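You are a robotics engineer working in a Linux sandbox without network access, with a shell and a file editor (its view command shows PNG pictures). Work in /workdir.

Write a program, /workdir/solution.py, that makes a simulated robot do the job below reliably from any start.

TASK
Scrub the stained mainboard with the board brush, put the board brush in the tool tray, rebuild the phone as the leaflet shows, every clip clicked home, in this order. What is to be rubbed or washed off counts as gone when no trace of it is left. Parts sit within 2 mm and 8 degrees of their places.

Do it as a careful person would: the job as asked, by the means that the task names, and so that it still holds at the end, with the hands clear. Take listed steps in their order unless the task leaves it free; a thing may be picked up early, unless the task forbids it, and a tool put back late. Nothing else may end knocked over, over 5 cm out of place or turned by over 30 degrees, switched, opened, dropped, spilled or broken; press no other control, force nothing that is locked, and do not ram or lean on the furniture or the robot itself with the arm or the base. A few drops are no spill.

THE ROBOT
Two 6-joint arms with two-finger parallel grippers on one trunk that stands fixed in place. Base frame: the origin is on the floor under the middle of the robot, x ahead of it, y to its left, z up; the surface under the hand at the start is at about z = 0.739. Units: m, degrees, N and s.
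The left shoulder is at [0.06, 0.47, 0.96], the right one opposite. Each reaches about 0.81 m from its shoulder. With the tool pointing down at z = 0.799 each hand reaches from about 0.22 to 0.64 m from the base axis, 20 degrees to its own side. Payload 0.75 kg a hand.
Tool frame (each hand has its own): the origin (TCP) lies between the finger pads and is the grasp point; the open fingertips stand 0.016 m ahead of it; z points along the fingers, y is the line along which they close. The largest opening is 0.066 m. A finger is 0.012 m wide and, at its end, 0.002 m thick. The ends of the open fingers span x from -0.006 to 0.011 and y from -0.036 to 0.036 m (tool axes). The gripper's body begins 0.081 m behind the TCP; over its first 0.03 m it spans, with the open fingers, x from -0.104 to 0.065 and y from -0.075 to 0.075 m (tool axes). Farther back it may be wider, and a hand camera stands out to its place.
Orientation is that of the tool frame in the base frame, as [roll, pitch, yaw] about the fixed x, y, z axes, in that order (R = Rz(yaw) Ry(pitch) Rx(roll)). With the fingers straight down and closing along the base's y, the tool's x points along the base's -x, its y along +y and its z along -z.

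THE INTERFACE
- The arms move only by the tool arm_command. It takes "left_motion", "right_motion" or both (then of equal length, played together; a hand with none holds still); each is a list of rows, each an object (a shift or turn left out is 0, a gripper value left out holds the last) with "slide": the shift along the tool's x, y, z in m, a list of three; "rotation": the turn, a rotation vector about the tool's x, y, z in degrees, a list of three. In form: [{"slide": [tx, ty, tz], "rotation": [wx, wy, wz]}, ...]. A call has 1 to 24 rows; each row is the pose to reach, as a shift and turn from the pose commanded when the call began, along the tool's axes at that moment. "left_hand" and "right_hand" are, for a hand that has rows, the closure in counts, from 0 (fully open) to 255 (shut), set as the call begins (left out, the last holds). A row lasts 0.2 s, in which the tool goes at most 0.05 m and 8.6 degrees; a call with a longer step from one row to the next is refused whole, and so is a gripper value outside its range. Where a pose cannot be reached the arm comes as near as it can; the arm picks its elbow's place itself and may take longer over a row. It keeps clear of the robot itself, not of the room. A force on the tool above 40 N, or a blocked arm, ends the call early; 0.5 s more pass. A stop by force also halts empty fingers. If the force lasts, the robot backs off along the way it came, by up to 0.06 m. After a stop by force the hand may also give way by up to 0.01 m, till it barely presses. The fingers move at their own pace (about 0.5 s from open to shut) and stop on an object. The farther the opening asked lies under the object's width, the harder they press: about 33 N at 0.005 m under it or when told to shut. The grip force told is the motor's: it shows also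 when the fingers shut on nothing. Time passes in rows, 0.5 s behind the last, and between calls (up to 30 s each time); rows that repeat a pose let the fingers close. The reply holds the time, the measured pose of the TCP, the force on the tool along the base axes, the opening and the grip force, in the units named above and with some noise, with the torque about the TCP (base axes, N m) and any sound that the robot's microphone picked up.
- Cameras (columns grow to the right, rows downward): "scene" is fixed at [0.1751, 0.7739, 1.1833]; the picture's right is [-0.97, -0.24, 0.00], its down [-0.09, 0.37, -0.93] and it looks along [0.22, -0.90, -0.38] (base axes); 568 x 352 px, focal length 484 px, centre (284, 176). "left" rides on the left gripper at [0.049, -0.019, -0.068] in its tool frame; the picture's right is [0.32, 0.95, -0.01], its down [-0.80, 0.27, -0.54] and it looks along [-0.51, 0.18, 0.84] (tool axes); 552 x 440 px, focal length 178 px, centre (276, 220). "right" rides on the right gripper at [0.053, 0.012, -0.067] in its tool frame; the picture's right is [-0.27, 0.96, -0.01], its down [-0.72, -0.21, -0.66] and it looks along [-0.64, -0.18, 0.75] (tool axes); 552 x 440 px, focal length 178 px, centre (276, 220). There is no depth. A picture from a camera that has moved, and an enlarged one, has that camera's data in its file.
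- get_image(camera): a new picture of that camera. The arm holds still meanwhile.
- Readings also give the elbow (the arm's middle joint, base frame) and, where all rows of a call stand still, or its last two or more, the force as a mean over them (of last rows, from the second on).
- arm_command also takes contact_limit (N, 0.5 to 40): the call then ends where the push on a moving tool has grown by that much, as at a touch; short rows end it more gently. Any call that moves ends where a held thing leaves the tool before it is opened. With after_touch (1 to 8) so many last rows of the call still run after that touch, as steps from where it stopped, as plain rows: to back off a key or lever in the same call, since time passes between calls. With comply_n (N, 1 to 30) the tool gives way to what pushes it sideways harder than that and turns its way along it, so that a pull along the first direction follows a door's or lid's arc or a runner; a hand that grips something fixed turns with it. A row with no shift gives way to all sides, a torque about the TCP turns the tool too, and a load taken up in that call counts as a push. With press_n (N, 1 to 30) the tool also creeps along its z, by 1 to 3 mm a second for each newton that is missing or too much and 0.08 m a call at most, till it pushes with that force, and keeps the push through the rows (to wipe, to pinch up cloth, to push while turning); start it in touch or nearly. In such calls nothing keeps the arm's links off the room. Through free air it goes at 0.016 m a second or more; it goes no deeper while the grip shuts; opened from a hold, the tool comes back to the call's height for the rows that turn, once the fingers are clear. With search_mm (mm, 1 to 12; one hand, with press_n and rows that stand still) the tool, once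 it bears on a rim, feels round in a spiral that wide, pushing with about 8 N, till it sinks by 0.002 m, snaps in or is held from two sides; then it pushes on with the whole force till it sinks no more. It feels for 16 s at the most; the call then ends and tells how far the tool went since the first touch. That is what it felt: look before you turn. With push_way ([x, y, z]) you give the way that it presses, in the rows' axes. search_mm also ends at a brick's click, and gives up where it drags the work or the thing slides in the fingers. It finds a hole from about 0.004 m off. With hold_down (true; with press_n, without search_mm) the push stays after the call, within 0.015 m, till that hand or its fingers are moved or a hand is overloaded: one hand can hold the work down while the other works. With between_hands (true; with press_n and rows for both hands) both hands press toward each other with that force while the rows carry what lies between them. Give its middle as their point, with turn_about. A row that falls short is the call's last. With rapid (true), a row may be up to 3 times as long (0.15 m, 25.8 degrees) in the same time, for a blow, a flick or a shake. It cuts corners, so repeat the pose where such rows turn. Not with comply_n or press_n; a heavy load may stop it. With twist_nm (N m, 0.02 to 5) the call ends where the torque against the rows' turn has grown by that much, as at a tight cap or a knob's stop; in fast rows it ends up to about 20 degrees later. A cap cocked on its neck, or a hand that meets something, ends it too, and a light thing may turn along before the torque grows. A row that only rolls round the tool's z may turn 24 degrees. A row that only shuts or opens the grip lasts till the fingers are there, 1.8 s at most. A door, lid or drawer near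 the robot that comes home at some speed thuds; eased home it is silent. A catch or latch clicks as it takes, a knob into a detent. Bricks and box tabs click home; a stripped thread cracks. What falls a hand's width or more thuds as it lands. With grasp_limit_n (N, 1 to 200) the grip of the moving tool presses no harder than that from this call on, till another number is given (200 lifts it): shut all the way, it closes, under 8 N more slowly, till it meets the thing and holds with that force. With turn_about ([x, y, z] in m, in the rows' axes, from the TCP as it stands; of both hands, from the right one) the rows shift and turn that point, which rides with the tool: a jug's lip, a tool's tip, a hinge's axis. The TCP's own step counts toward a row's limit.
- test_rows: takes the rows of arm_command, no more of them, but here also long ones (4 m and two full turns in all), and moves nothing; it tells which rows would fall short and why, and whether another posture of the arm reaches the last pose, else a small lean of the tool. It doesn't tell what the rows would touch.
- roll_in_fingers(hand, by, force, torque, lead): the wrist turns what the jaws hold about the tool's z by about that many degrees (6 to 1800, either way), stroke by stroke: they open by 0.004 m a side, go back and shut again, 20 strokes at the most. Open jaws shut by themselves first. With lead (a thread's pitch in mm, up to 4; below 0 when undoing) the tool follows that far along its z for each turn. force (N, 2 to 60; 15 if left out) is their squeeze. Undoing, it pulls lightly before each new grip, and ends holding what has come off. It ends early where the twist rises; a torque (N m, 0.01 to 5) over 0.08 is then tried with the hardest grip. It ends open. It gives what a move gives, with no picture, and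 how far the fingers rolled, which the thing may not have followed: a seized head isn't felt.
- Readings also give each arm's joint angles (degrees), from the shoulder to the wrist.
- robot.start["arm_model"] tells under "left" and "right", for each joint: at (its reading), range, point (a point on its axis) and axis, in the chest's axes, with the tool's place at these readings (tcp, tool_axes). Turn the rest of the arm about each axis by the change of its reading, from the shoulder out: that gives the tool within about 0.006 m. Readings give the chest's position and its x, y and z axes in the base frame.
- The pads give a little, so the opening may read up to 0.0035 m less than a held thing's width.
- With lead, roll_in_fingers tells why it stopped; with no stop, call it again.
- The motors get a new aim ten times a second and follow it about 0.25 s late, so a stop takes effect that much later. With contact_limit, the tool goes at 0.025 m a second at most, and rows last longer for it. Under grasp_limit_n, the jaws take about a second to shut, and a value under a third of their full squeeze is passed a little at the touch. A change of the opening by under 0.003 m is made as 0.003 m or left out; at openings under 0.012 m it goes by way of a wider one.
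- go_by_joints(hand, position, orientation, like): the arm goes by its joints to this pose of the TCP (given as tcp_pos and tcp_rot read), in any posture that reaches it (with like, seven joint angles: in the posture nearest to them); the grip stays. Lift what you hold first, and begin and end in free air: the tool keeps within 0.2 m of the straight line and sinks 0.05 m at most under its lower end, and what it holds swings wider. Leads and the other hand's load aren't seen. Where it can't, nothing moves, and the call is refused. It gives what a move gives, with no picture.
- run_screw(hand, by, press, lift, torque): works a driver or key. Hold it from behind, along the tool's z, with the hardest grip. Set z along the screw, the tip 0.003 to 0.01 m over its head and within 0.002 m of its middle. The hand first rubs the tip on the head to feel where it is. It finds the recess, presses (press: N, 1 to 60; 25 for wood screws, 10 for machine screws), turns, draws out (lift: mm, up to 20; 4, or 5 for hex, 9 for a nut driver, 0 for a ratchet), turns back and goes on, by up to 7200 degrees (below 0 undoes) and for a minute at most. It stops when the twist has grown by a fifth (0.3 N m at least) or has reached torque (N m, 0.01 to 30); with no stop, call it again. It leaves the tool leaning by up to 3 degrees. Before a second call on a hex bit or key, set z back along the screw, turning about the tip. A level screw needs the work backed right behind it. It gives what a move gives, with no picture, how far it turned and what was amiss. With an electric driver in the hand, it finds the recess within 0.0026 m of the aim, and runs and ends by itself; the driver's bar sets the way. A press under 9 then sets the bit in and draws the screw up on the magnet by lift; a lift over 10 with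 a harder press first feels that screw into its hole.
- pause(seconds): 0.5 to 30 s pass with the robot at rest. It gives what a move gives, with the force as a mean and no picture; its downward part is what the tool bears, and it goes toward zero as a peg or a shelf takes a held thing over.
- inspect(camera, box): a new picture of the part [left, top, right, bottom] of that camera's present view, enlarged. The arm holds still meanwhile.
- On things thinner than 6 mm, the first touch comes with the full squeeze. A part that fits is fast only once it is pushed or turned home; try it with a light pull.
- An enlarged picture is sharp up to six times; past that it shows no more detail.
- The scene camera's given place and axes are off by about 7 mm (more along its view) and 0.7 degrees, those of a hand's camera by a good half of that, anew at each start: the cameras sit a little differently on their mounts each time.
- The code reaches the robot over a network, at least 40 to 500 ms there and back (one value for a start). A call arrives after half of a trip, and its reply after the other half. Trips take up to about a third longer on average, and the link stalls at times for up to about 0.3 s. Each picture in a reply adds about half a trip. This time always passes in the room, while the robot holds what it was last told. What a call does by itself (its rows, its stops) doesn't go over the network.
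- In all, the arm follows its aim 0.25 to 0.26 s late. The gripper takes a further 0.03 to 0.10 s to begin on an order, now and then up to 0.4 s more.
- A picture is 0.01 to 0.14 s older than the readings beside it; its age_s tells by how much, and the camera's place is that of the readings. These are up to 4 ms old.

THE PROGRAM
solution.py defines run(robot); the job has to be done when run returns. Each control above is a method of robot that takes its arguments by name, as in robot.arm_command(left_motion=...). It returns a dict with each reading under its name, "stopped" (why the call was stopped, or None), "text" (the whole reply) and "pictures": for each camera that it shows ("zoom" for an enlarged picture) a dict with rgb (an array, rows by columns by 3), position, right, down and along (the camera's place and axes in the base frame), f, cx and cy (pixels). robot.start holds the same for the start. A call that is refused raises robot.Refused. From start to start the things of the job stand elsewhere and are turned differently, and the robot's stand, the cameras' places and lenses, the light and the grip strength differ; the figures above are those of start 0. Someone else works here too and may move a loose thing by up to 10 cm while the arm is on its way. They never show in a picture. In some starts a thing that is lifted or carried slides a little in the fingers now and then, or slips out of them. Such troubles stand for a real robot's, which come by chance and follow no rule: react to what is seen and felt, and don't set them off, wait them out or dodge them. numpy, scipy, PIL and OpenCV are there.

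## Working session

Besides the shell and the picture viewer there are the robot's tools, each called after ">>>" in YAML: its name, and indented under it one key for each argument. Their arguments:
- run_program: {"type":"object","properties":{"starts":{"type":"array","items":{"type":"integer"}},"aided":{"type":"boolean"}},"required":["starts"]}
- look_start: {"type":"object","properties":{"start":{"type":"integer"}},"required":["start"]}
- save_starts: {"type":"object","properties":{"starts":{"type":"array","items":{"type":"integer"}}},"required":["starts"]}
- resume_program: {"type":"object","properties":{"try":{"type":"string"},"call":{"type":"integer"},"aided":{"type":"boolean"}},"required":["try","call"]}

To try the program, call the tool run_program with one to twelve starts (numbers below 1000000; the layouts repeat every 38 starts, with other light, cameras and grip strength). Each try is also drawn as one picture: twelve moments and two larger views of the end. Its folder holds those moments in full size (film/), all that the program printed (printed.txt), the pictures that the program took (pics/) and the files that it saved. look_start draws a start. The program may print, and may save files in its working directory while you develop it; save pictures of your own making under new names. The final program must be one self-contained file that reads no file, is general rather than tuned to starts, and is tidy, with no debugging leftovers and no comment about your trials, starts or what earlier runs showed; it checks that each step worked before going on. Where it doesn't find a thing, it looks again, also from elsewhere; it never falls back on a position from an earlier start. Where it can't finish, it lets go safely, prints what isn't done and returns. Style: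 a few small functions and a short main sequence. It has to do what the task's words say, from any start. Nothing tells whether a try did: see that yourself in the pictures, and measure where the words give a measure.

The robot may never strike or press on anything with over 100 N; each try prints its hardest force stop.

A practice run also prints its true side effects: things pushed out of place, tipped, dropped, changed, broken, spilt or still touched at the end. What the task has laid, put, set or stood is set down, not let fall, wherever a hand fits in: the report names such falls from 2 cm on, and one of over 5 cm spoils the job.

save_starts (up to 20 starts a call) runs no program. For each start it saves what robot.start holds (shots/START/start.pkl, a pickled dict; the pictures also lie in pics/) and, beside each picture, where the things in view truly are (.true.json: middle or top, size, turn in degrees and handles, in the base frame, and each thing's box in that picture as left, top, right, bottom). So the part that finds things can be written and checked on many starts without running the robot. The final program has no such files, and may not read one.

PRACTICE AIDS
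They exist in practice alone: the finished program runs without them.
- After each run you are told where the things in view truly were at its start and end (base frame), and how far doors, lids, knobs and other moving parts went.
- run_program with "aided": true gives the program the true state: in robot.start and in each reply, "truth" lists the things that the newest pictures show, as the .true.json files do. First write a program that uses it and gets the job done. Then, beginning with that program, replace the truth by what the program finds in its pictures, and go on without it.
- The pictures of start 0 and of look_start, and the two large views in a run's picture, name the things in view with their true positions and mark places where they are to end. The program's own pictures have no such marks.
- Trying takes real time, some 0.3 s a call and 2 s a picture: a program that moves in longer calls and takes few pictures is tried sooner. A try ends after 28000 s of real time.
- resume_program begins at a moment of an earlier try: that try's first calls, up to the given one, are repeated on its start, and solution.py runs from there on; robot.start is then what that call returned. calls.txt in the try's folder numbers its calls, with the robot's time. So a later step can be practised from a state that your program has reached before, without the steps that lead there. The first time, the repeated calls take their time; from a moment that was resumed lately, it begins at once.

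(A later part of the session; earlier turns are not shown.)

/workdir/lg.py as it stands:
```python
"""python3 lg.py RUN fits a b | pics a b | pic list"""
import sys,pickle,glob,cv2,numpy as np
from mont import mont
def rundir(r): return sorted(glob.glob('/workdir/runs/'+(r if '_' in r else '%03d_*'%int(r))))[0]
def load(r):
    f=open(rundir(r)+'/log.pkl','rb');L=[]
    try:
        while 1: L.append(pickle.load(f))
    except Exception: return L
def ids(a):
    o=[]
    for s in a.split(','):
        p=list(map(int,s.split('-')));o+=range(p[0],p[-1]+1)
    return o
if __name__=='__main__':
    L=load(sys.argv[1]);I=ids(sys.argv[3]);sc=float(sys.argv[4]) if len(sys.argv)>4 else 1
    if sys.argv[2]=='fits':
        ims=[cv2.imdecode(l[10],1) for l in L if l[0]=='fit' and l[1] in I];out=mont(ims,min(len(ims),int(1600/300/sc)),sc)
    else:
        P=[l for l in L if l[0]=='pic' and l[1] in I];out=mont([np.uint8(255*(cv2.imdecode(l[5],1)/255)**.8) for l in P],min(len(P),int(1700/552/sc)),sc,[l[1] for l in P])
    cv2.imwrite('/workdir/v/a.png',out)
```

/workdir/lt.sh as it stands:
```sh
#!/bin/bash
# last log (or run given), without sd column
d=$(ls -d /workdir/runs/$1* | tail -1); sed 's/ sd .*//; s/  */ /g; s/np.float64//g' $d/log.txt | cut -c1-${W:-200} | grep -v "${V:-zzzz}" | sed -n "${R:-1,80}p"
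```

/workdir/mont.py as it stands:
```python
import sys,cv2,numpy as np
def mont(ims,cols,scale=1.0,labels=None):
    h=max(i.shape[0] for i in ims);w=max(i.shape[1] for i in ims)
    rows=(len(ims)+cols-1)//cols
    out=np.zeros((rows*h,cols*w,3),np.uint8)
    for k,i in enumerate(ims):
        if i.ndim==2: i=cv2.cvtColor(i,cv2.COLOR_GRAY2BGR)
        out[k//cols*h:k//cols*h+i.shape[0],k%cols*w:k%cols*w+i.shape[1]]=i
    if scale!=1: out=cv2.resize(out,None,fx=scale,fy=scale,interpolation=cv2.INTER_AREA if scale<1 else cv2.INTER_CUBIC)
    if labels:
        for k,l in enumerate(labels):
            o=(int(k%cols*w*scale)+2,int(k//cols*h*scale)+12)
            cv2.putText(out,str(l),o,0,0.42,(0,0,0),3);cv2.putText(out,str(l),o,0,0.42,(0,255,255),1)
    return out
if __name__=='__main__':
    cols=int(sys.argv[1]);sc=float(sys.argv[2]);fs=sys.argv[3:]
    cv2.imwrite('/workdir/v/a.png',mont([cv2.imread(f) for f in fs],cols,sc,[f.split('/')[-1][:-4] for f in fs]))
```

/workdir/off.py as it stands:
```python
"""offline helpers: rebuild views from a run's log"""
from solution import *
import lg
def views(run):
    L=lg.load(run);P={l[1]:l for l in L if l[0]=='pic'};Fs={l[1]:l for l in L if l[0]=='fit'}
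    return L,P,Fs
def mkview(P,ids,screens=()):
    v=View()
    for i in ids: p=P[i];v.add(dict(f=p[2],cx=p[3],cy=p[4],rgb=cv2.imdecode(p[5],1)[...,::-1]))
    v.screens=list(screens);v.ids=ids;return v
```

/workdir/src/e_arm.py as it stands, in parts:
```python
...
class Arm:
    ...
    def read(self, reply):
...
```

>>> run_program:
  starts: [4,12,19,20,21,26,28,29,18,9,53,71]
  aided: true

```text
start 4: the program ran to its end; ended at 185 s after 162 calls; force stops 0; side effects: none; picture: runs/030_start4/film.png
truly, at the start (base frame, m): board brush middle [0.41, 0.143, 0.744], turned -89.0 degrees; stained mainboard middle [0.505, 0.328, 0.751], turned -89.0 degrees; tool tray top [0.396, -0.142, 0.741], turned -92.0 degrees; charging board middle [0.545, 0.253, 0.751], turned -106.0 degrees; flat battery middle [0.583, -0.198, 0.752], turned 105.0 degrees; main camera middle [0.574, 0.364, 0.744], turned -22.0 degrees; wide camera middle [0.46, 0.262, 0.744], turned 0.0 degrees; loudspeaker middle [0.481, 0.254, 0.752], turned 71.0 degrees; link ribbon middle [0.502, -0.198, 0.75], turned 93.0 degrees; board shield middle [0.538, -0.304, 0.75], turned -115.0 degrees; fingerprint sensor middle [0.485, 0.198, 0.75], turned -89.0 degrees; back cover middle [0.668, -0.247, 0.753], turned -92.0 degrees; camera bezel middle [0.605, -0.305, 0.751], turned 97.0 degrees; tool tray middle [0.396, -0.142, 0.747], turned -92.0 degrees; small parts tray middle [0.551, 0.279, 0.744], turned -89.0 degrees; phone frame middle [0.549, 0.008, 0.761], turned -111.0 degrees
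truly, at the end (base frame, m): board brush middle [0.41, 0.143, 0.744], turned -89.0 degrees; stained mainboard middle [0.505, 0.328, 0.751], turned -89.0 degrees; tool tray top [0.396, -0.142, 0.741], turned -92.0 degrees; earpiece middle [0.62, 0.201, 0.751], turned -93.0 degrees; charging board middle [0.545, 0.253, 0.751], turned -106.0 degrees; flat battery middle [0.583, -0.198, 0.752], turned 105.0 degrees; main camera middle [0.574, 0.364, 0.744], turned -22.0 degrees; wide camera middle [0.46, 0.262, 0.744], turned 0.0 degrees; selfie camera middle [0.622, 0.251, 0.752], turned 93.0 degrees; loudspeaker middle [0.481, 0.254, 0.752], turned 71.0 degrees; link ribbon middle [0.502, -0.198, 0.75], turned 93.0 degrees; board shield middle [0.538, -0.304, 0.75], turned -115.0 degrees; back cover middle [0.668, -0.247, 0.753], turned -92.0 degrees; camera bezel middle [0.605, -0.305, 0.751], turned 97.0 degrees; tool tray middle [0.396, -0.142, 0.747], turned -92.0 degrees; phone frame middle [0.549, 0.008, 0.761], turned -111.0 degrees
solution.py:412: RuntimeWarning: Mean of empty slice.
  typical = np.sqrt((slopes ** 2).sum(1).mean())
  ret = ret.dtype.type(ret / rcount)
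solution.py:418: RuntimeWarning: Mean of empty slice.
  merit = score[np.arange(len(some)), k].mean(1) - 0.002 * (tries ** 2).sum(1)
  ret = um.true_divide(

start 12: the program ran to its end; ended at 189 s after 162 calls; force stops 0; side effects: none; picture: runs/030_start12/film.png
truly, at the start (base frame, m): board brush middle [0.428, 0.074, 0.748], turned -98.0 degrees; stained mainboard middle [0.563, 0.269, 0.755], turned -90.0 degrees; tool tray top [0.398, -0.201, 0.745], turned -103.0 degrees; charging board middle [0.601, 0.194, 0.756], turned -78.0 degrees; flat battery middle [0.576, -0.243, 0.756], turned -100.0 degrees; main camera middle [0.439, 0.21, 0.744], turned -66.0 degrees; wide camera middle [0.516, 0.3, 0.748], turned 92.0 degrees; loudspeaker middle [0.535, 0.197, 0.756], turned -100.0 degrees; link ribbon middle [0.493, -0.239, 0.754], turned 90.0 degrees; board shield middle [0.526, -0.359, 0.754], turned -101.0 degrees; back cover middle [0.662, -0.301, 0.757], turned -102.0 degrees; camera bezel middle [0.589, -0.356, 0.754], turned 60.0 degrees; tool tray middle [0.398, -0.201, 0.751], turned -103.0 degrees; small parts tray middle [0.608, 0.22, 0.748], turned -90.0 degrees; phone frame middle [0.57, -0.039, 0.765], turned -83.0 degrees; phone jig middle [0.57, -0.039, 0.754], turned -83.0 degrees
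truly, at the end (base frame, m): board brush middle [0.428, 0.074, 0.748], turned -98.0 degrees; stained mainboard middle [0.563, 0.269, 0.755], turned -90.0 degrees; tool tray top [0.398, -0.201, 0.745], turned -103.0 degrees; charging board middle [0.601, 0.194, 0.756], turned -78.0 degrees; flat battery middle [0.576, -0.243, 0.756], turned -100.0 degrees; main camera middle [0.439, 0.21, 0.744], turned -66.0 degrees; loudspeaker middle [0.535, 0.197, 0.756], turned -100.0 degrees; link ribbon middle [0.493, -0.239, 0.754], turned 90.0 degrees; board shield middle [0.526, -0.359, 0.754], turned -101.0 degrees; fingerprint sensor middle [0.54, 0.139, 0.755], turned -90.0 degrees; back cover middle [0.662, -0.301, 0.757], turned -102.0 degrees; camera bezel middle [0.589, -0.356, 0.754], turned 60.0 degrees; phone frame middle [0.57, -0.039, 0.765], turned -83.0 degrees; phone jig middle [0.57, -0.039, 0.754], turned -83.0 degrees; tool tray middle [0.398, -0.201, 0.751], turned -103.0 degrees; small parts tray middle [0.608, 0.22, 0.748], turned -90.0 degrees

start 19: the program ran to its end; ended at 201 s after 163 calls; force stops 0; side effects: none; picture: runs/030_start19/film.png
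truly, at the start (base frame, m): board brush middle [0.34, 0.102, 0.747], turned -76.0 degrees; stained mainboard middle [0.414, 0.317, 0.754], turned -78.0 degrees; tool tray top [0.381, -0.151, 0.743], turned -83.0 degrees; charging board middle [0.464, 0.254, 0.754], turned 94.0 degrees; flat battery middle [0.569, -0.194, 0.754], turned -108.0 degrees; wide camera middle [0.519, 0.149, 0.742], turned 179.0 degrees; loudspeaker middle [0.409, 0.241, 0.754], turned 111.0 degrees; link ribbon middle [0.483, -0.206, 0.753], turned 99.0 degrees; board shield middle [0.535, -0.313, 0.753], turned 108.0 degrees; fingerprint sensor middle [0.419, 0.184, 0.753], turned 85.0 degrees; back cover middle [0.656, -0.234, 0.756], turned -93.0 degrees; camera bezel middle [0.592, -0.306, 0.753], turned -92.0 degrees; small parts tray middle [0.468, 0.278, 0.747], turned -78.0 degrees; tool tray middle [0.381, -0.151, 0.75], turned -83.0 degrees; phone frame middle [0.513, 0.02, 0.764], turned -41.0 degrees; phone jig middle [0.513, 0.02, 0.752], turned -41.0 degrees
truly, at the end (base frame, m): board brush middle [0.34, 0.102, 0.747], turned -76.0 degrees; stained mainboard middle [0.414, 0.317, 0.754], turned -78.0 degrees; tool tray top [0.381, -0.151, 0.743], turned -83.0 degrees; earpiece middle [0.553, 0.214, 0.754], turned -78.0 degrees; coin motor middle [0.492, 0.2, 0.754], turned 86.0 degrees; charging board middle [0.464, 0.254, 0.754], turned 94.0 degrees; flat battery middle [0.569, -0.194, 0.754], turned -108.0 degrees; main camera middle [0.593, 0.077, 0.742], turned -62.0 degrees; wide camera middle [0.519, 0.149, 0.742], turned 179.0 degrees; selfie camera middle [0.541, 0.265, 0.754], turned -71.0 degrees; loudspeaker middle [0.409, 0.241, 0.754], turned 111.0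 degrees; link ribbon middle [0.483, -0.206, 0.753], turned 99.0 degrees; board shield middle [0.535, -0.313, 0.753], turned 108.0 degrees; fingerprint sensor middle [0.419, 0.184, 0.753], turned 85.0 degrees; back cover middle [0.656, -0.234, 0.756], turned -93.0 degrees; camera bezel middle [0.592, -0.306, 0.753], turned -92.0 degrees

start 20: the program crashed; ended at 167 s after 150 calls; force stops 0; side effects: none; picture: runs/030_start20/film.png
truly, at the start (base frame, m): board brush middle [0.293, 0.053, 0.739], turned -102.0 degrees; stained mainboard middle [0.386, 0.283, 0.746], turned -80.0 degrees; tool tray top [0.32, -0.179, 0.735], turned -81.0 degrees; earpiece middle [0.521, 0.176, 0.746], turned 101.0 degrees; coin motor middle [0.462, 0.165, 0.746], turned -80.0 degrees; charging board middle [0.44, 0.218, 0.746], turned 81.0 degrees; flat battery middle [0.541, -0.233, 0.747], turned 89.0 degrees; main camera middle [0.49, 0.15, 0.738], turned 139.0 degrees; wide camera middle [0.342, 0.203, 0.741], turned 93.0 degrees; selfie camera middle [0.512, 0.228, 0.746], turned -80.0 degrees; loudspeaker middle [0.375, 0.207, 0.746], turned -53.0 degrees; link ribbon middle [0.46, -0.226, 0.745], turned 86.0 degrees; board shield middle [0.481, -0.336, 0.745], turned 101.0 degrees; fingerprint sensor middle [0.386, 0.152, 0.745], turned -80.0 degrees; back cover middle [0.614, -0.297, 0.749], turned 89.0 degrees; camera bezel middle [0.544, -0.345, 0.746], turned 68.0 degrees
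truly, at the end (base frame, m): board brush middle [0.293, 0.053, 0.739], turned -102.0 degrees; stained mainboard middle [0.386, 0.283, 0.746], turned -80.0 degrees; tool tray top [0.32, -0.179, 0.735], turned -81.0 degrees; charging board middle [0.44, 0.218, 0.746], turned 81.0 degrees; flat battery middle [0.541, -0.233, 0.747], turned 89.0 degrees; main camera middle [0.49, 0.15, 0.738], turned 139.0 degrees; wide camera middle [0.342, 0.203, 0.741], turned 93.0 degrees; loudspeaker middle [0.375, 0.207, 0.746], turned -53.0 degrees; link ribbon middle [0.46, -0.226, 0.745], turned 86.0 degrees; board shield middle [0.481, -0.336, 0.745], turned 101.0 degrees; fingerprint sensor middle [0.386, 0.152, 0.745], turned -80.0 degrees; back cover middle [0.614, -0.297, 0.749], turned 89.0 degrees; camera bezel middle [0.544, -0.345, 0.746], turned 68.0 degrees; phone frame middle [0.478, -0.011, 0.755], turned -28.0 degrees; phone jig middle [0.478, -0.011, 0.744], turned -28.0 degrees; small parts tray middle [0.439, 0.242, 0.738], turned -80.0 degrees
Traceback (most recent call last):
  File "solution.py", line 1329, in run
    T=tpose(n);p=T[:3,3]
  File "solution.py", line 1317, in tpose
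    t=DEBUG.truth[n];return pose(np.r_[t['centre'][:2],t['foot_top_z'][0]]*1000,t['yaw']*Z)
                                       ~^^^^^^^^^^
KeyError: 'centre'

start 21: the program crashed; ended at 169 s after 151 calls; force stops 0; side effects: none; picture: runs/030_start21/film.png
truly, at the start (base frame, m): board brush middle [0.343, 0.025, 0.741], turned -80.0 degrees; stained mainboard middle [0.431, 0.245, 0.747], turned -79.0 degrees; tool tray top [0.388, -0.216, 0.737], turned -85.0 degrees; charging board middle [0.484, 0.181, 0.748], turned 92.0 degrees; flat battery middle [0.585, -0.261, 0.749], turned 64.0 degrees; main camera middle [0.378, 0.29, 0.74], turned 111.0 degrees; wide camera middle [0.33, 0.099, 0.745], turned -65.0 degrees; loudspeaker middle [0.425, 0.163, 0.748], turned -71.0 degrees; link ribbon middle [0.496, -0.274, 0.747], turned -80.0 degrees; board shield middle [0.544, -0.39, 0.747], turned 85.0 degrees; fingerprint sensor middle [0.433, 0.113, 0.747], turned -79.0 degrees; back cover middle [0.671, -0.309, 0.75], turned -91.0 degrees; camera bezel middle [0.609, -0.378, 0.747], turned -90.0 degrees; small parts tray middle [0.485, 0.205, 0.74], turned -79.0 degrees; tool tray middle [0.388, -0.216, 0.742], turned -85.0 degrees; phone frame middle [0.527, -0.057, 0.757], turned -99.0 degrees
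truly, at the end (base frame, m): board brush middle [0.343, 0.025, 0.741], turned -80.0 degrees; stained mainboard middle [0.431, 0.245, 0.747], turned -79.0 degrees; tool tray top [0.388, -0.216, 0.737], turned -85.0 degrees; charging board middle [0.484, 0.181, 0.748], turned 92.0 degrees; flat battery middle [0.585, -0.261, 0.749], turned 64.0 degrees; main camera middle [0.378, 0.29, 0.74], turned 111.0 degrees; wide camera middle [0.33, 0.099, 0.745], turned -65.0 degrees; loudspeaker middle [0.425, 0.163, 0.748], turned -71.0 degrees; board shield middle [0.544, -0.39, 0.747], turned 85.0 degrees; fingerprint sensor middle [0.433, 0.113, 0.747], turned -79.0 degrees; back cover middle [0.671, -0.309, 0.75], turned -91.0 degrees; camera bezel middle [0.609, -0.378, 0.747], turned -90.0 degrees; phone frame middle [0.527, -0.057, 0.757], turned -99.0 degrees; small parts tray middle [0.485, 0.205, 0.74], turned -79.0 degrees; phone jig middle [0.527, -0.057, 0.746], turned -99.0 degrees; tool tray middle [0.388, -0.216, 0.742], turned -85.0 degrees
Traceback (most recent call last):
  File "solution.py", line 1329, in run
    T=tpose(n);p=T[:3,3]
  File "solution.py", line 1317, in tpose
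    t=DEBUG.truth[n];return pose(np.r_[t['centre'][:2],t['foot_top_z'][0]]*1000,t['yaw']*Z)
                                       ~^^^^^^^^^^
KeyError: 'centre'

start 26: the program ran to its end; ended at 227 s after 165 calls; force stops 0; side effects: none; picture: runs/030_start26/film.png
truly, at the start (base frame, m): board brush middle [0.303, -0.033, 0.743], turned -89.0 degrees; stained mainboard middle [0.416, 0.174, 0.75], turned -94.0 degrees; tool tray top [0.226, -0.281, 0.739], turned -95.0 degrees; charging board middle [0.451, 0.092, 0.75], turned 68.0 degrees; flat battery middle [0.416, -0.339, 0.75], turned -97.0 degrees; main camera middle [0.524, 0.133, 0.746], turned 154.0 degrees; loudspeaker middle [0.387, 0.104, 0.75], turned -77.0 degrees; link ribbon middle [0.333, -0.335, 0.749], turned 87.0 degrees; board shield middle [0.359, -0.451, 0.748], turned 108.0 degrees; fingerprint sensor middle [0.385, 0.047, 0.749], turned -94.0 degrees; back cover middle [0.5, -0.403, 0.752], turned 77.0 degrees; camera bezel middle [0.427, -0.46, 0.749], turned 94.0 degrees; phone frame middle [0.426, -0.143, 0.76], turned -91.0 degrees; phone jig middle [0.426, -0.143, 0.748], turned -91.0 degrees; small parts tray middle [0.458, 0.122, 0.743], turned -94.0 degrees; tool tray middle [0.226, -0.281, 0.745], turned -95.0 degrees
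truly, at the end (base frame, m): board brush middle [0.303, -0.033, 0.743], turned -89.0 degrees; stained mainboard middle [0.416, 0.174, 0.75], turned -94.0 degrees; tool tray top [0.226, -0.281, 0.739], turned -95.0 degrees; earpiece middle [0.523, 0.038, 0.75], turned -94.0 degrees; charging board middle [0.451, 0.092, 0.75], turned 68.0 degrees; flat battery middle [0.416, -0.339, 0.75], turned -97.0 degrees; wide camera middle [0.514, -0.106, 0.738], turned 1.0 degrees; loudspeaker middle [0.387, 0.104, 0.75], turned -77.0 degrees; link ribbon middle [0.333, -0.335, 0.749], turned 87.0 degrees; board shield middle [0.359, -0.451, 0.748], turned 108.0 degrees; fingerprint sensor middle [0.385, 0.047, 0.749], turned -94.0 degrees; back cover middle [0.5, -0.403, 0.752], turned 77.0 degrees; camera bezel middle [0.427, -0.46, 0.749], turned 94.0 degrees; phone frame middle [0.426, -0.143, 0.76], turned -91.0 degrees; screen cloth middle [0.564, 0.347, 0.757], its own corners [[0.667, 0.346, 0.742], [0.63, 0.369, 0.737], [0.484, 0.421, 0.736], [0.57, 0.242, 0.742]], 24% lying open; small parts tray middle [0.458, 0.122, 0.743], turned -94.0 degrees

start 28: the program ran to its end; ended at 227 s after 163 calls; force stops 0; side effects: none; picture: runs/030_start28/film.png
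truly, at the start (base frame, m): board brush middle [0.338, 0.07, 0.75], turned -124.0 degrees; stained mainboard middle [0.472, 0.273, 0.757], turned -90.0 degrees; tool tray top [0.328, -0.196, 0.747], turned -86.0 degrees; charging board middle [0.515, 0.2, 0.758], turned 76.0 degrees; flat battery middle [0.525, -0.239, 0.757], turned 90.0 degrees; main camera middle [0.599, 0.113, 0.753], turned 26.0 degrees; wide camera middle [0.346, 0.244, 0.746], turned 122.0 degrees; loudspeaker middle [0.447, 0.195, 0.758], turned -117.0 degrees; link ribbon middle [0.444, -0.247, 0.756], turned 93.0 degrees; board shield middle [0.481, -0.362, 0.756], turned -66.0 degrees; fingerprint sensor middle [0.45, 0.143, 0.757], turned -90.0 degrees; back cover middle [0.606, -0.296, 0.759], turned 85.0 degrees; camera bezel middle [0.545, -0.352, 0.756], turned 87.0 degrees; tool tray middle [0.328, -0.196, 0.753], turned -86.0 degrees; phone frame middle [0.508, -0.037, 0.767], turned -108.0 degrees; phone jig middle [0.508, -0.037, 0.756], turned -108.0 degrees
truly, at the end (base frame, m): board brush middle [0.338, 0.07, 0.75], turned -124.0 degrees; stained mainboard middle [0.472, 0.273, 0.757], turned -90.0 degrees; tool tray top [0.328, -0.196, 0.747], turned -86.0 degrees; earpiece middle [0.588, 0.142, 0.757], turned -91.0 degrees; coin motor middle [0.527, 0.142, 0.757], turned 79.0 degrees; flat battery middle [0.525, -0.239, 0.757], turned 90.0 degrees; main camera middle [0.599, 0.113, 0.753], turned 26.0 degrees; wide camera middle [0.346, 0.244, 0.746], turned 122.0 degrees; selfie camera middle [0.587, 0.2, 0.758], turned 101.0 degrees; loudspeaker middle [0.447, 0.195, 0.758], turned -117.0 degrees; link ribbon middle [0.444, -0.247, 0.756], turned 93.0 degrees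; board shield middle [0.481, -0.362, 0.756], turned -66.0 degrees; fingerprint sensor middle [0.45, 0.143, 0.757], turned -90.0 degrees; back cover middle [0.606, -0.296, 0.759], turned 85.0 degrees; camera bezel middle [0.545, -0.352, 0.756], turned 87.0 degrees; phone frame middle [0.508, -0.037, 0.767], turned -108.0 degrees

start 29: the program ran to its end; ended at 202 s after 163 calls; force stops 0; side effects: none; picture: runs/030_start29/film.png
truly, at the start (base frame, m): board brush middle [0.339, 0.03, 0.742], turned -89.0 degrees; stained mainboard middle [0.527, 0.224, 0.748], turned -87.0 degrees; tool tray top [0.39, -0.263, 0.738], turned -91.0 degrees; charging board middle [0.572, 0.146, 0.749], turned 117.0 degrees; flat battery middle [0.578, -0.282, 0.749], turned -89.0 degrees; main camera middle [0.49, 0.129, 0.741], turned -15.0 degrees; wide camera middle [0.508, 0.076, 0.743], turned 14.0 degrees; loudspeaker middle [0.51, 0.151, 0.749], turned 77.0 degrees; link ribbon middle [0.492, -0.288, 0.747], turned -86.0 degrees; board shield middle [0.532, -0.406, 0.747], turned 112.0 degrees; fingerprint sensor middle [0.512, 0.094, 0.748], turned -89.0 degrees; back cover middle [0.662, -0.332, 0.75], turned 98.0 degrees; camera bezel middle [0.606, -0.396, 0.748], turned -73.0 degrees; small parts tray middle [0.574, 0.176, 0.741], turned -87.0 degrees; tool tray middle [0.39, -0.263, 0.744], turned -91.0 degrees; phone frame middle [0.567, -0.082, 0.758], turned -137.0 degrees
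truly, at the end (base frame, m): board brush middle [0.339, 0.03, 0.742], turned -89.0 degrees; stained mainboard middle [0.527, 0.224, 0.748], turned -87.0 degrees; tool tray top [0.39, -0.263, 0.738], turned -91.0 degrees; earpiece middle [0.648, 0.1, 0.749], turned -87.0 degrees; charging board middle [0.572, 0.146, 0.749], turned 117.0 degrees; flat battery middle [0.578, -0.282, 0.749], turned -89.0 degrees; selfie camera middle [0.588, 0.097, 0.749], turned 101.0 degrees; loudspeaker middle [0.51, 0.151, 0.749], turned 77.0 degrees; link ribbon middle [0.492, -0.288, 0.747], turned -86.0 degrees; board shield middle [0.532, -0.406, 0.747], turned 112.0 degrees; back cover middle [0.662, -0.332, 0.75], turned 98.0 degrees; camera bezel middle [0.606, -0.396, 0.748], turned -73.0 degrees; phone frame middle [0.567, -0.082, 0.758], turned -137.0 degrees; phone jig middle [0.567, -0.082, 0.747], turned -137.0 degrees; screen cloth middle [0.637, 0.421, 0.755], its own corners [[0.739, 0.433, 0.74], [0.7, 0.45, 0.735], [0.549, 0.486, 0.735], [0.655, 0.318, 0.741]], 24% lying open; tool tray middle [0.39, -0.263, 0.744], turned -91.0 degrees
solution.py:412: RuntimeWarning: Mean of empty slice.
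  typical = np.sqrt((slopes ** 2).sum(1).mean())
  ret = ret.dtype.type(ret / rcount)
solution.py:418: RuntimeWarning: Mean of empty slice.
  merit = score[np.arange(len(some)), k].mean(1) - 0.002 * (tries ** 2).sum(1)
  ret = um.true_divide(

start 18: the program crashed; ended at 161 s after 138 calls; force stops 0; side effects: none; picture: runs/030_start18/film.png
truly, at the start (base frame, m): board brush middle [0.33, -0.04, 0.744], turned -66.0 degrees; stained mainboard middle [0.328, 0.178, 0.751], turned -56.0 degrees; tool tray top [0.422, -0.287, 0.74], turned -58.0 degrees; charging board middle [0.406, 0.138, 0.751], turned 124.0 degrees; flat battery middle [0.632, -0.259, 0.752], turned 113.0 degrees; wide camera middle [0.327, 0.102, 0.743], turned 174.0 degrees; loudspeaker middle [0.354, 0.1, 0.751], turned -37.0 degrees; link ribbon middle [0.572, -0.315, 0.751], turned 130.0 degrees; board shield middle [0.665, -0.377, 0.751], turned 114.0 degrees; fingerprint sensor middle [0.38, 0.06, 0.75], turned 139.0 degrees; back cover middle [0.726, -0.254, 0.754], turned 116.0 degrees; camera bezel middle [0.709, -0.338, 0.751], turned 137.0 degrees; small parts tray middle [0.393, 0.161, 0.744], turned -57.0 degrees; screen cloth middle [0.334, 0.405, 0.758], its own corners [[0.418, 0.465, 0.743], [0.375, 0.462, 0.738], [0.226, 0.418, 0.737], [0.401, 0.324, 0.743]], 24% lying open; phone frame middle [0.52, -0.065, 0.761], turned -116.0 degrees; phone jig middle [0.52, -0.065, 0.749], turned -116.0 degrees
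truly, at the end (base frame, m): board brush middle [0.33, -0.04, 0.744], turned -66.0 degrees; stained mainboard middle [0.328, 0.178, 0.751], turned -56.0 degrees; tool tray top [0.422, -0.287, 0.74], turned -58.0 degrees; charging board middle [0.406, 0.138, 0.751], turned 124.0 degrees; flat battery middle [0.632, -0.259, 0.752], turned 113.0 degrees; main camera middle [0.221, 0.019, 0.739], turned 114.0 degrees; wide camera middle [0.327, 0.102, 0.743], turned 174.0 degrees; loudspeaker middle [0.354, 0.1, 0.751], turned -37.0 degrees; link ribbon middle [0.572, -0.315, 0.751], turned 130.0 degrees; board shield middle [0.665, -0.377, 0.751], turned 114.0 degrees; fingerprint sensor middle [0.38, 0.06, 0.75], turned 139.0 degrees; back cover middle [0.726, -0.254, 0.754], turned 116.0 degrees; camera bezel middle [0.709, -0.338, 0.751], turned 137.0 degrees; small parts tray middle [0.393, 0.161, 0.744], turned -57.0 degrees; tool tray middle [0.422, -0.287, 0.745], turned -58.0 degrees; phone frame middle [0.52, -0.065, 0.761], turned -116.0 degrees
solution.py:412: RuntimeWarning: Mean of empty slice.
  typical = np.sqrt((slopes ** 2).sum(1).mean())
  ret = ret.dtype.type(ret / rcount)
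solution.py:418: RuntimeWarning: Mean of empty slice.
  merit = score[np.arange(len(some)), k].mean(1) - 0.002 * (tries ** 2).sum(1)
  ret = um.true_divide(
Traceback (most recent call last):
  File "solution.py", line 1333, in run
    travel(A,overlook(A,p,55 if 'camera' in n else 90,turn,lean))
    ~~~~~~^^^^^^^^^^^^^^^^^^^^^^^^^^^^^^^^^^^^^^^^^^^^^^^^^^^^^^^
  File "solution.py", line 963, in travel
    return arm.go(start, *path, T, **options)
           ~~~~~~^^^^^^^^^^^^^^^^^^^^^^^^^^^^
  File "solution.py", line 822, in go
    self.follow([self.joints_for(T) for T in poses[1:]], **options)
    ~~~~~~~~~~~^^^^^^^^^^^^^^^^^^^^^^^^^^^^^^^^^^^^^^^^^^^^^^^^^^^^
  File "solution.py", line 810, in follow
    self.send(path + self.sag + ways * self.friction, **options)
    ~~~~~~~~~^^^^^^^^^^^^^^^^^^^^^^^^^^^^^^^^^^^^^^^^^^^^^^^^^^^
  File "solution.py", line 797, in send
    self.read(self.robot.arm_command(**options))
              ~~~~~~~~~~~~~~~~~~~~~~^^^^^^^^^^^
  File "solution.py", line 1276, in f
    r = getattr(robot, name)(**k); c.calls += 1
Refused: row 1 steps farther than a row can; nothing moved

start 9: the program crashed; ended at 165 s after 150 calls; force stops 0; side effects: none; picture: runs/030_start9/film.png
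truly, at the start (base frame, m): board brush middle [0.331, 0.048, 0.756], turned -60.0 degrees; stained mainboard middle [0.418, 0.248, 0.763], turned -82.0 degrees; tool tray top [0.354, -0.233, 0.752], turned -76.0 degrees; earpiece middle [0.555, 0.137, 0.763], turned 94.0 degrees; charging board middle [0.471, 0.184, 0.763], turned -90.0 degrees; flat battery middle [0.533, -0.253, 0.764], turned 103.0 degrees; main camera middle [0.432, 0.227, 0.755], turned -116.0 degrees; wide camera middle [0.365, 0.236, 0.755], turned 28.0 degrees; loudspeaker middle [0.409, 0.17, 0.763], turned 87.0 degrees; link ribbon middle [0.462, -0.28, 0.763], turned 105.0 degrees; board shield middle [0.52, -0.372, 0.762], turned -54.0 degrees; fingerprint sensor middle [0.415, 0.117, 0.762], turned -81.0 degrees; back cover middle [0.623, -0.288, 0.766], turned 92.0 degrees; camera bezel middle [0.576, -0.359, 0.763], turned -81.0 degrees; small parts tray middle [0.47, 0.206, 0.756], turned -81.0 degrees; phone frame middle [0.486, -0.05, 0.773], turned -74.0 degrees
truly, at the end (base frame, m): board brush middle [0.331, 0.048, 0.756], turned -60.0 degrees; stained mainboard middle [0.418, 0.248, 0.763], turned -82.0 degrees; tool tray top [0.354, -0.233, 0.752], turned -76.0 degrees; earpiece middle [0.555, 0.137, 0.763], turned 94.0 degrees; charging board middle [0.471, 0.184, 0.763], turned -90.0 degrees; flat battery middle [0.533, -0.253, 0.764], turned 103.0 degrees; main camera middle [0.432, 0.227, 0.755], turned -116.0 degrees; wide camera middle [0.365, 0.236, 0.755], turned 28.0 degrees; loudspeaker middle [0.409, 0.17, 0.763], turned 87.0 degrees; board shield middle [0.52, -0.372, 0.762], turned -54.0 degrees; fingerprint sensor middle [0.415, 0.117, 0.762], turned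 -81.0 degrees; back cover middle [0.623, -0.288, 0.766], turned 92.0 degrees; camera bezel middle [0.576, -0.359, 0.763], turned -81.0 degrees; phone frame middle [0.486, -0.05, 0.773], turned -74.0 degrees; phone jig middle [0.486, -0.05, 0.761], turned -74.0 degrees; small parts tray middle [0.47, 0.206, 0.756], turned -81.0 degrees
Traceback (most recent call last):
  File "solution.py", line 1329, in run
    T=tpose(n);p=T[:3,3]
  File "solution.py", line 1317, in tpose
    t=DEBUG.truth[n];return pose(np.r_[t['centre'][:2],t['foot_top_z'][0]]*1000,t['yaw']*Z)
                                       ~^^^^^^^^^^
KeyError: 'centre'

start 53: the program ran to its end; ended at 190 s after 167 calls; force stops 0; side effects: none; picture: runs/030_start53/film.png
truly, at the start (base frame, m): board brush middle [0.303, 0.051, 0.754], turned -82.0 degrees; stained mainboard middle [0.39, 0.27, 0.761], turned -74.0 degrees; tool tray top [0.358, -0.179, 0.75], turned -80.0 degrees; coin motor middle [0.477, 0.158, 0.761], turned 94.0 degrees; charging board middle [0.45, 0.206, 0.761], turned 111.0 degrees; flat battery middle [0.549, -0.231, 0.763], turned -67.0 degrees; main camera middle [0.488, 0.244, 0.754], turned 155.0 degrees; loudspeaker middle [0.388, 0.189, 0.762], turned -73.0 degrees; board shield middle [0.527, -0.346, 0.761], turned 99.0 degrees; fingerprint sensor middle [0.401, 0.135, 0.76], turned -69.0 degrees; back cover middle [0.639, -0.275, 0.765], turned -90.0 degrees; camera bezel middle [0.591, -0.337, 0.761], turned -82.0 degrees; small parts tray middle [0.446, 0.235, 0.754], turned -74.0 degrees; screen cloth middle [0.468, 0.484, 0.768], its own corners [[0.565, 0.517, 0.753], [0.523, 0.526, 0.748], [0.368, 0.528, 0.747], [0.507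, 0.387, 0.753]], 24% lying open; tool tray middle [0.358, -0.179, 0.756], turned -80.0 degrees; phone frame middle [0.496, -0.02, 0.771], turned -116.0 degrees
truly, at the end (base frame, m): board brush middle [0.303, 0.051, 0.754], turned -82.0 degrees; stained mainboard middle [0.39, 0.27, 0.761], turned -74.0 degrees; earpiece middle [0.534, 0.179, 0.761], turned 84.0 degrees; coin motor middle [0.477, 0.158, 0.761], turned 94.0 degrees; charging board middle [0.45, 0.206, 0.761], turned 111.0 degrees; flat battery middle [0.549, -0.231, 0.763], turned -67.0 degrees; main camera middle [0.488, 0.244, 0.754], turned 155.0 degrees; wide camera middle [0.569, 0.381, 0.749], turned -163.0 degrees; selfie camera middle [0.521, 0.228, 0.762], turned -74.0 degrees; loudspeaker middle [0.388, 0.189, 0.762], turned -73.0 degrees; link ribbon middle [0.473, -0.251, 0.761], turned 102.0 degrees; board shield middle [0.527, -0.346, 0.761], turned 99.0 degrees; fingerprint sensor middle [0.401, 0.135, 0.76], turned -69.0 degrees; back cover middle [0.639, -0.275, 0.765], turned -90.0 degrees; camera bezel middle [0.591, -0.337, 0.761], turned -82.0 degrees; screen cloth middle [0.468, 0.484, 0.768], its own corners [[0.565, 0.517, 0.753], [0.523, 0.526, 0.748], [0.368, 0.528, 0.747], [0.507, 0.387, 0.753]], 24% lying open

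start 71: the program ran to its end; ended at 195 s after 162 calls; force stops 0; side effects: none; picture: runs/030_start71/film.png
truly, at the start (base frame, m): board brush middle [0.39, 0.151, 0.746], turned -88.0 degrees; stained mainboard middle [0.478, 0.352, 0.753], turned -83.0 degrees; tool tray top [0.4, -0.128, 0.742], turned -90.0 degrees; charging board middle [0.525, 0.285, 0.753], turned 116.0 degrees; flat battery middle [0.604, -0.17, 0.754], turned 89.0 degrees; main camera middle [0.409, 0.305, 0.741], turned 92.0 degrees; loudspeaker middle [0.467, 0.279, 0.753], turned 115.0 degrees; link ribbon middle [0.517, -0.178, 0.753], turned 96.0 degrees; board shield middle [0.565, -0.287, 0.753], turned 91.0 degrees; fingerprint sensor middle [0.471, 0.221, 0.752], turned -83.0 degrees; back cover middle [0.687, -0.22, 0.756], turned -88.0 degrees; camera bezel middle [0.625, -0.283, 0.753], turned 105.0 degrees; tool tray middle [0.4, -0.128, 0.748], turned -90.0 degrees; phone frame middle [0.542, 0.046, 0.763], turned -76.0 degrees; phone jig middle [0.542, 0.046, 0.751], turned -76.0 degrees; large parts tray middle [0.612, -0.225, 0.747], turned -84.0 degrees
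truly, at the end (base frame, m): board brush middle [0.39, 0.151, 0.746], turned -88.0 degrees; stained mainboard middle [0.478, 0.352, 0.753], turned -83.0 degrees; tool tray top [0.4, -0.128, 0.742], turned -90.0 degrees; earpiece middle [0.608, 0.237, 0.753], turned -83.0 degrees; coin motor middle [0.546, 0.229, 0.753], turned 89.0 degrees; charging board middle [0.525, 0.285, 0.753], turned 116.0 degrees; flat battery middle [0.604, -0.17, 0.754], turned 89.0 degrees; main camera middle [0.409, 0.305, 0.741], turned 92.0 degrees; loudspeaker middle [0.467, 0.279, 0.753], turned 115.0 degrees; link ribbon middle [0.517, -0.178, 0.753], turned 96.0 degrees; board shield middle [0.565, -0.287, 0.753], turned 91.0 degrees; back cover middle [0.687, -0.22, 0.756], turned -88.0 degrees; camera bezel middle [0.625, -0.283, 0.753], turned 105.0 degrees; tool tray middle [0.4, -0.128, 0.748], turned -90.0 degrees; small parts tray middle [0.529, 0.309, 0.746], turned -83.0 degrees; phone frame middle [0.542, 0.046, 0.763], turned -76.0 degrees
```

```bash
cd /workdir; for d in runs/030_*; do echo $d $(grep 'phone?' $d/log.txt | cut -c1-20) $(grep fit $d/log.txt | sed 's/.* q \([0-9.]*\) s.*/\1/' | cut -c2- | tr '\n' ' '); done; V='fit' ./lt.sh
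```

```text
runs/030_start12 [9] phone? 0.4920210 .72 .81 .91 .87 .72 .70 .69 .67 .69 .71 .91 .93 .77 .76 .75 .73 .72
runs/030_start18 [9] phone? 0.5749026 .66 .93 .90 .84 .69 .72 .64 .71 .67 .96 .80 .82 .71 .72 .72 .68 .69
runs/030_start19 [9] phone? 0.5893461 .71 .91 .84 .92 .70 .68 .70 .65 .68 .94 .86 .91 .71 .73 .71 .71 .71
runs/030_start20 [9] phone? 0.6347368 .75 .87 .90 .88 .74 .74 .77 .72 .75 .93 .88 .90 .68 .73 .67 .71 .70
runs/030_start21 [9] phone? 0.6208953 .76 .96 .75 .79 .77 .77 .73 .76 .76 .94 .88 .83 .74 .73 .75 .71 .71
runs/030_start26 [9] phone? 0.7339040 .56 .95 .71 .53 .69 .64 .65 .70 .64 .94 .87 .83 .75 .71 .73 .72 .73
runs/030_start28 [9] phone? 0.5510276 .76 .94 .81 .88 .75 .76 .69 .77 .76 .96 .83 .86 .73 .74 .74 .70 .71
runs/030_start29 [9] phone? 0.60671 [ .65 .78 .86 .88 .67 .73 .67 .69 .68 .93 .88 .90 .69 .67 .69 .63 .64
runs/030_start4 [9] phone? 0.6621290 .71 .78 .85 .84 .73 .74 .67 .72 .72 .96 .88 .93 .74 .71 .75 .69 .71
runs/030_start53 [9] phone? 0.5987448 .69 .88 .84 .90 .72 .72 .64 .72 .70 .72 .94 .91 .80 .76 .71 .76 .72 .74
runs/030_start71 [9] phone? 0.6118272 .75 .83 .79 .86 .73 .75 .73 .72 .72 .88 .88 .82 .71 .65 .72 .71 .70
runs/030_start9 [9] phone? 0.4860425 .74 .93 .88 .89 .73 .75 .76 .74 .77 .93 .78 .91 .77 .72 .74 .76 .76
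[9] phone? 0.48604253 [480. -20. 759. 0. -0. -80.]
[42] cal [-0.4 0.71 -0.85 -3.03 2.27 -2.14 0.38 -1.18 -0.17 -0.46 0.06 -1.16 -2.8 1.68 1.62 -0.29 -0.19 -0.12] 744.2469209276292 [491.24 -60.11 764.3 0. -0. -75.79]
[102] cal [ 0.96 0.17 -0.45 -1.75 2.67 3. -0.1 -0.41 -0.02 2.31 -0.14 -1.04 -2.87 -0.16 4.41 0.22 0.32 0.15] 745.3747133087613 [478.31 -52.26 765.44 0.01 -0.01 -74.28]
[130] true [486. -50. 768. 0. 0. -74.] t 129.7 13.946569156
[130] CHECKPOINT surveyed
[130] ['board brush', 'stained mainboard', 'tool tray', 'earpiece', 'charging board', 'flat battery', 'main camera', 'wide camera', 'loudspeaker', 'link ribbon', 'board shield', 'fingerprint sensor', 
[136] main camera pics to 78 0 [0.752, 0.759]
[142] wide camera pics to 80 0 [0.752, 0.758]
[150] board brush pics to 84 0 [0.748, 0.764]
```

```bash
cd /workdir
python3 - <<'E'
import lg,glob,cv2,numpy as np,re
from mont import mont
lf=[];lb=[];cams=[];cl=[]
for d in sorted(glob.glob('runs/030_*')):
    r=d.split('/')[1];P={l[1]:l for l in lg.load(r) if l[0]=='pic'};t=open(d+'/log.txt').read()
    m=re.search(r'leaflet (\d+)',t)
    if m: lf.append(cv2.rotate(cv2.imdecode(P[int(m[1])][5],1),cv2.ROTATE_180));lb.append(r[9:])
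    for m in re.finditer(r'(\w+) camera pics to (\d+) (\d+) (.*)',t):
        if int(m[3])>3:
            for k in (-1,0): cams.append(cv2.imdecode(P[int(m[2])+k][5],1));cl.append(r[9:]+m[1]+m[3])
cv2.imwrite('v/a.png',mont(lf,4,.75,lb));cv2.imwrite('v/b.png',mont(cams,6,.5,cl))
E
```

```text
(no output)
```

View /workdir/v/a.png

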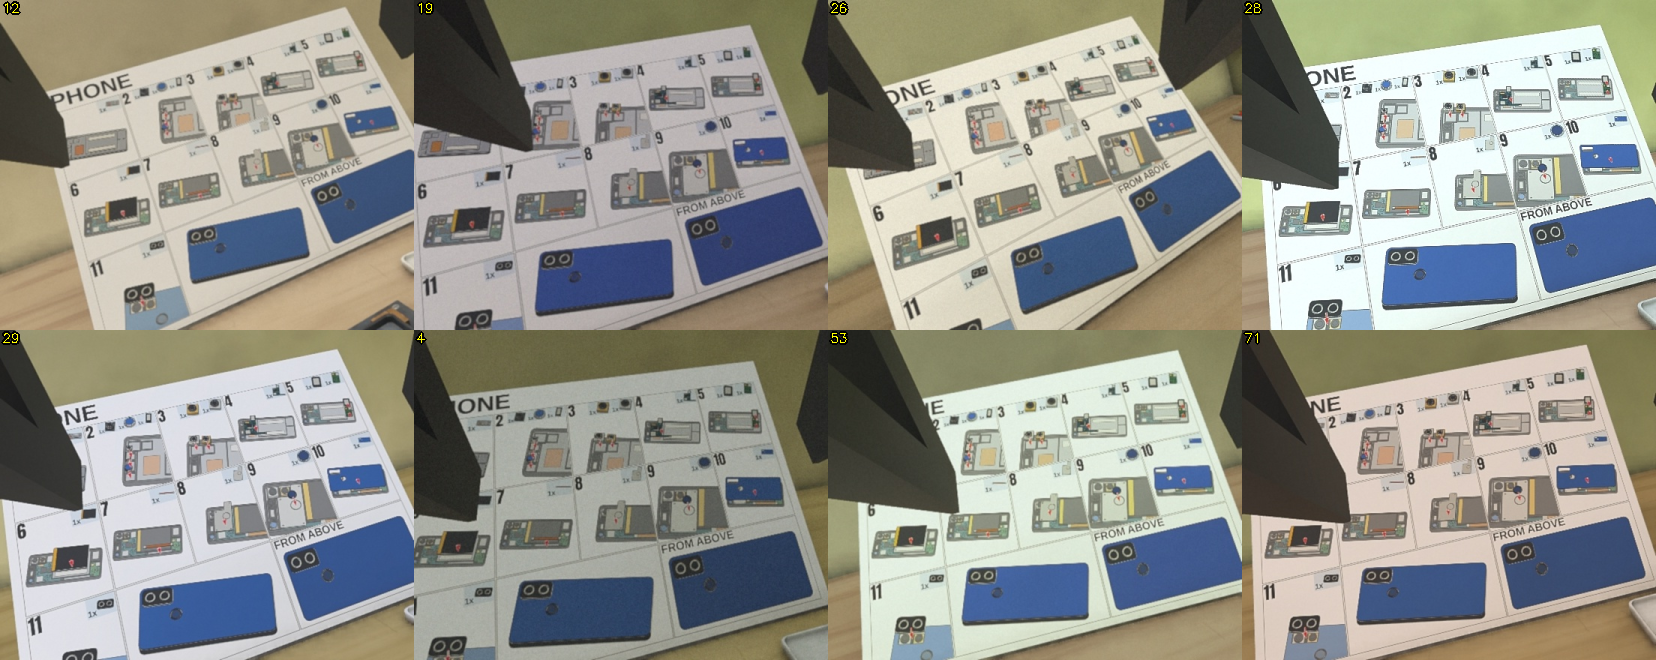

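View /workdir/v/b.png

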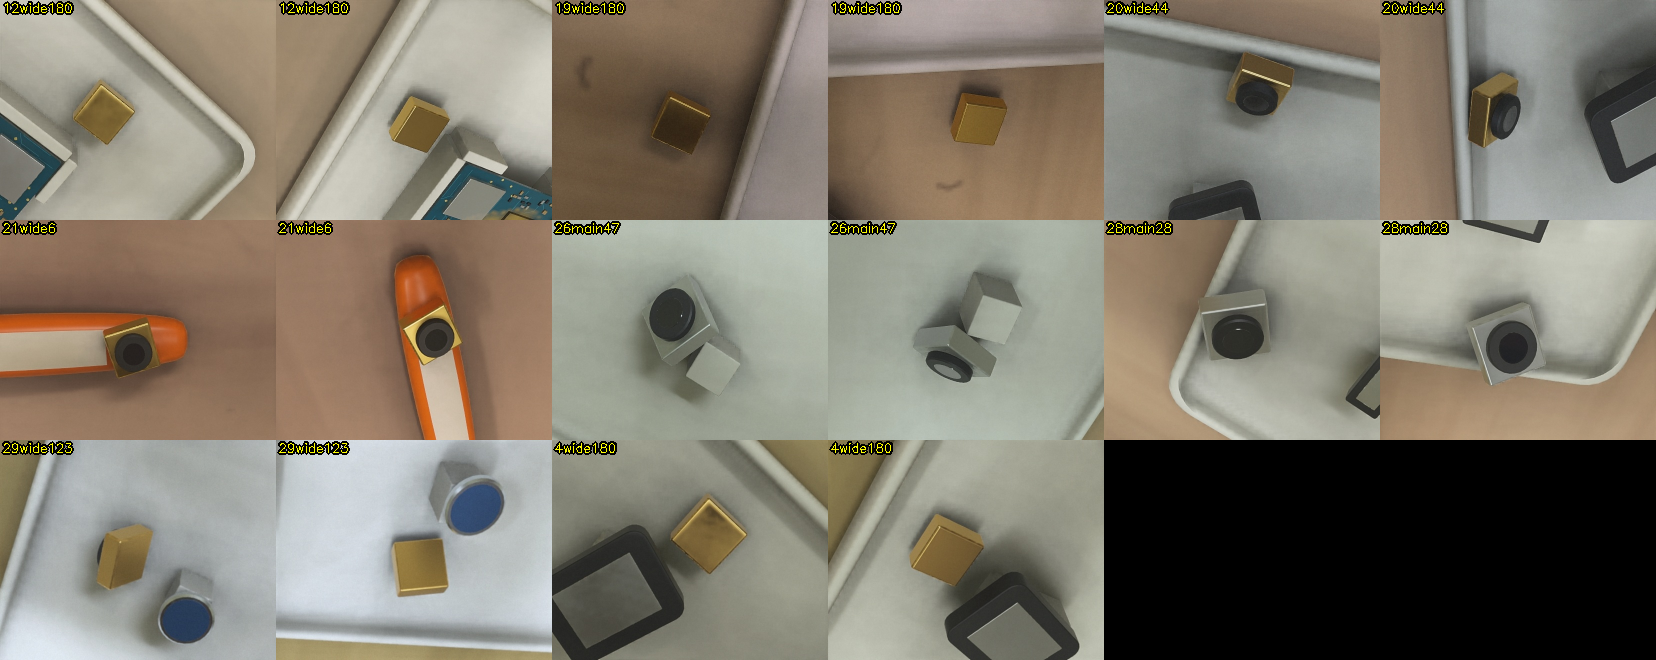

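```bash
cd /workdir && cat > t3.py <<'E'
from off import *
from mont import mont
import glob,re
ims=[];tr=[]
for r in ('030_start4','030_start26','030_start53'):
    L,P,Fs=views(r);t=open(lg.rundir(r)+'/log.txt').read();truth=[l for l in L if l[0]=='scans'][0][2]
    n=int(re.search(r'brush pics to (\d+)',t)[1]);ims+=[cv2.imdecode(P[i][5],1) for i in (n-3,n-2,n)]
    n=int(re.search(r'tray pics to (\d+)',t)[1]);ims+=[cv2.imdecode(P[n-1][5],1)]
cv2.imwrite('v/a.png',mont(ims,4,.75))
E
python3 t3.py
```

```text
(no output)
```

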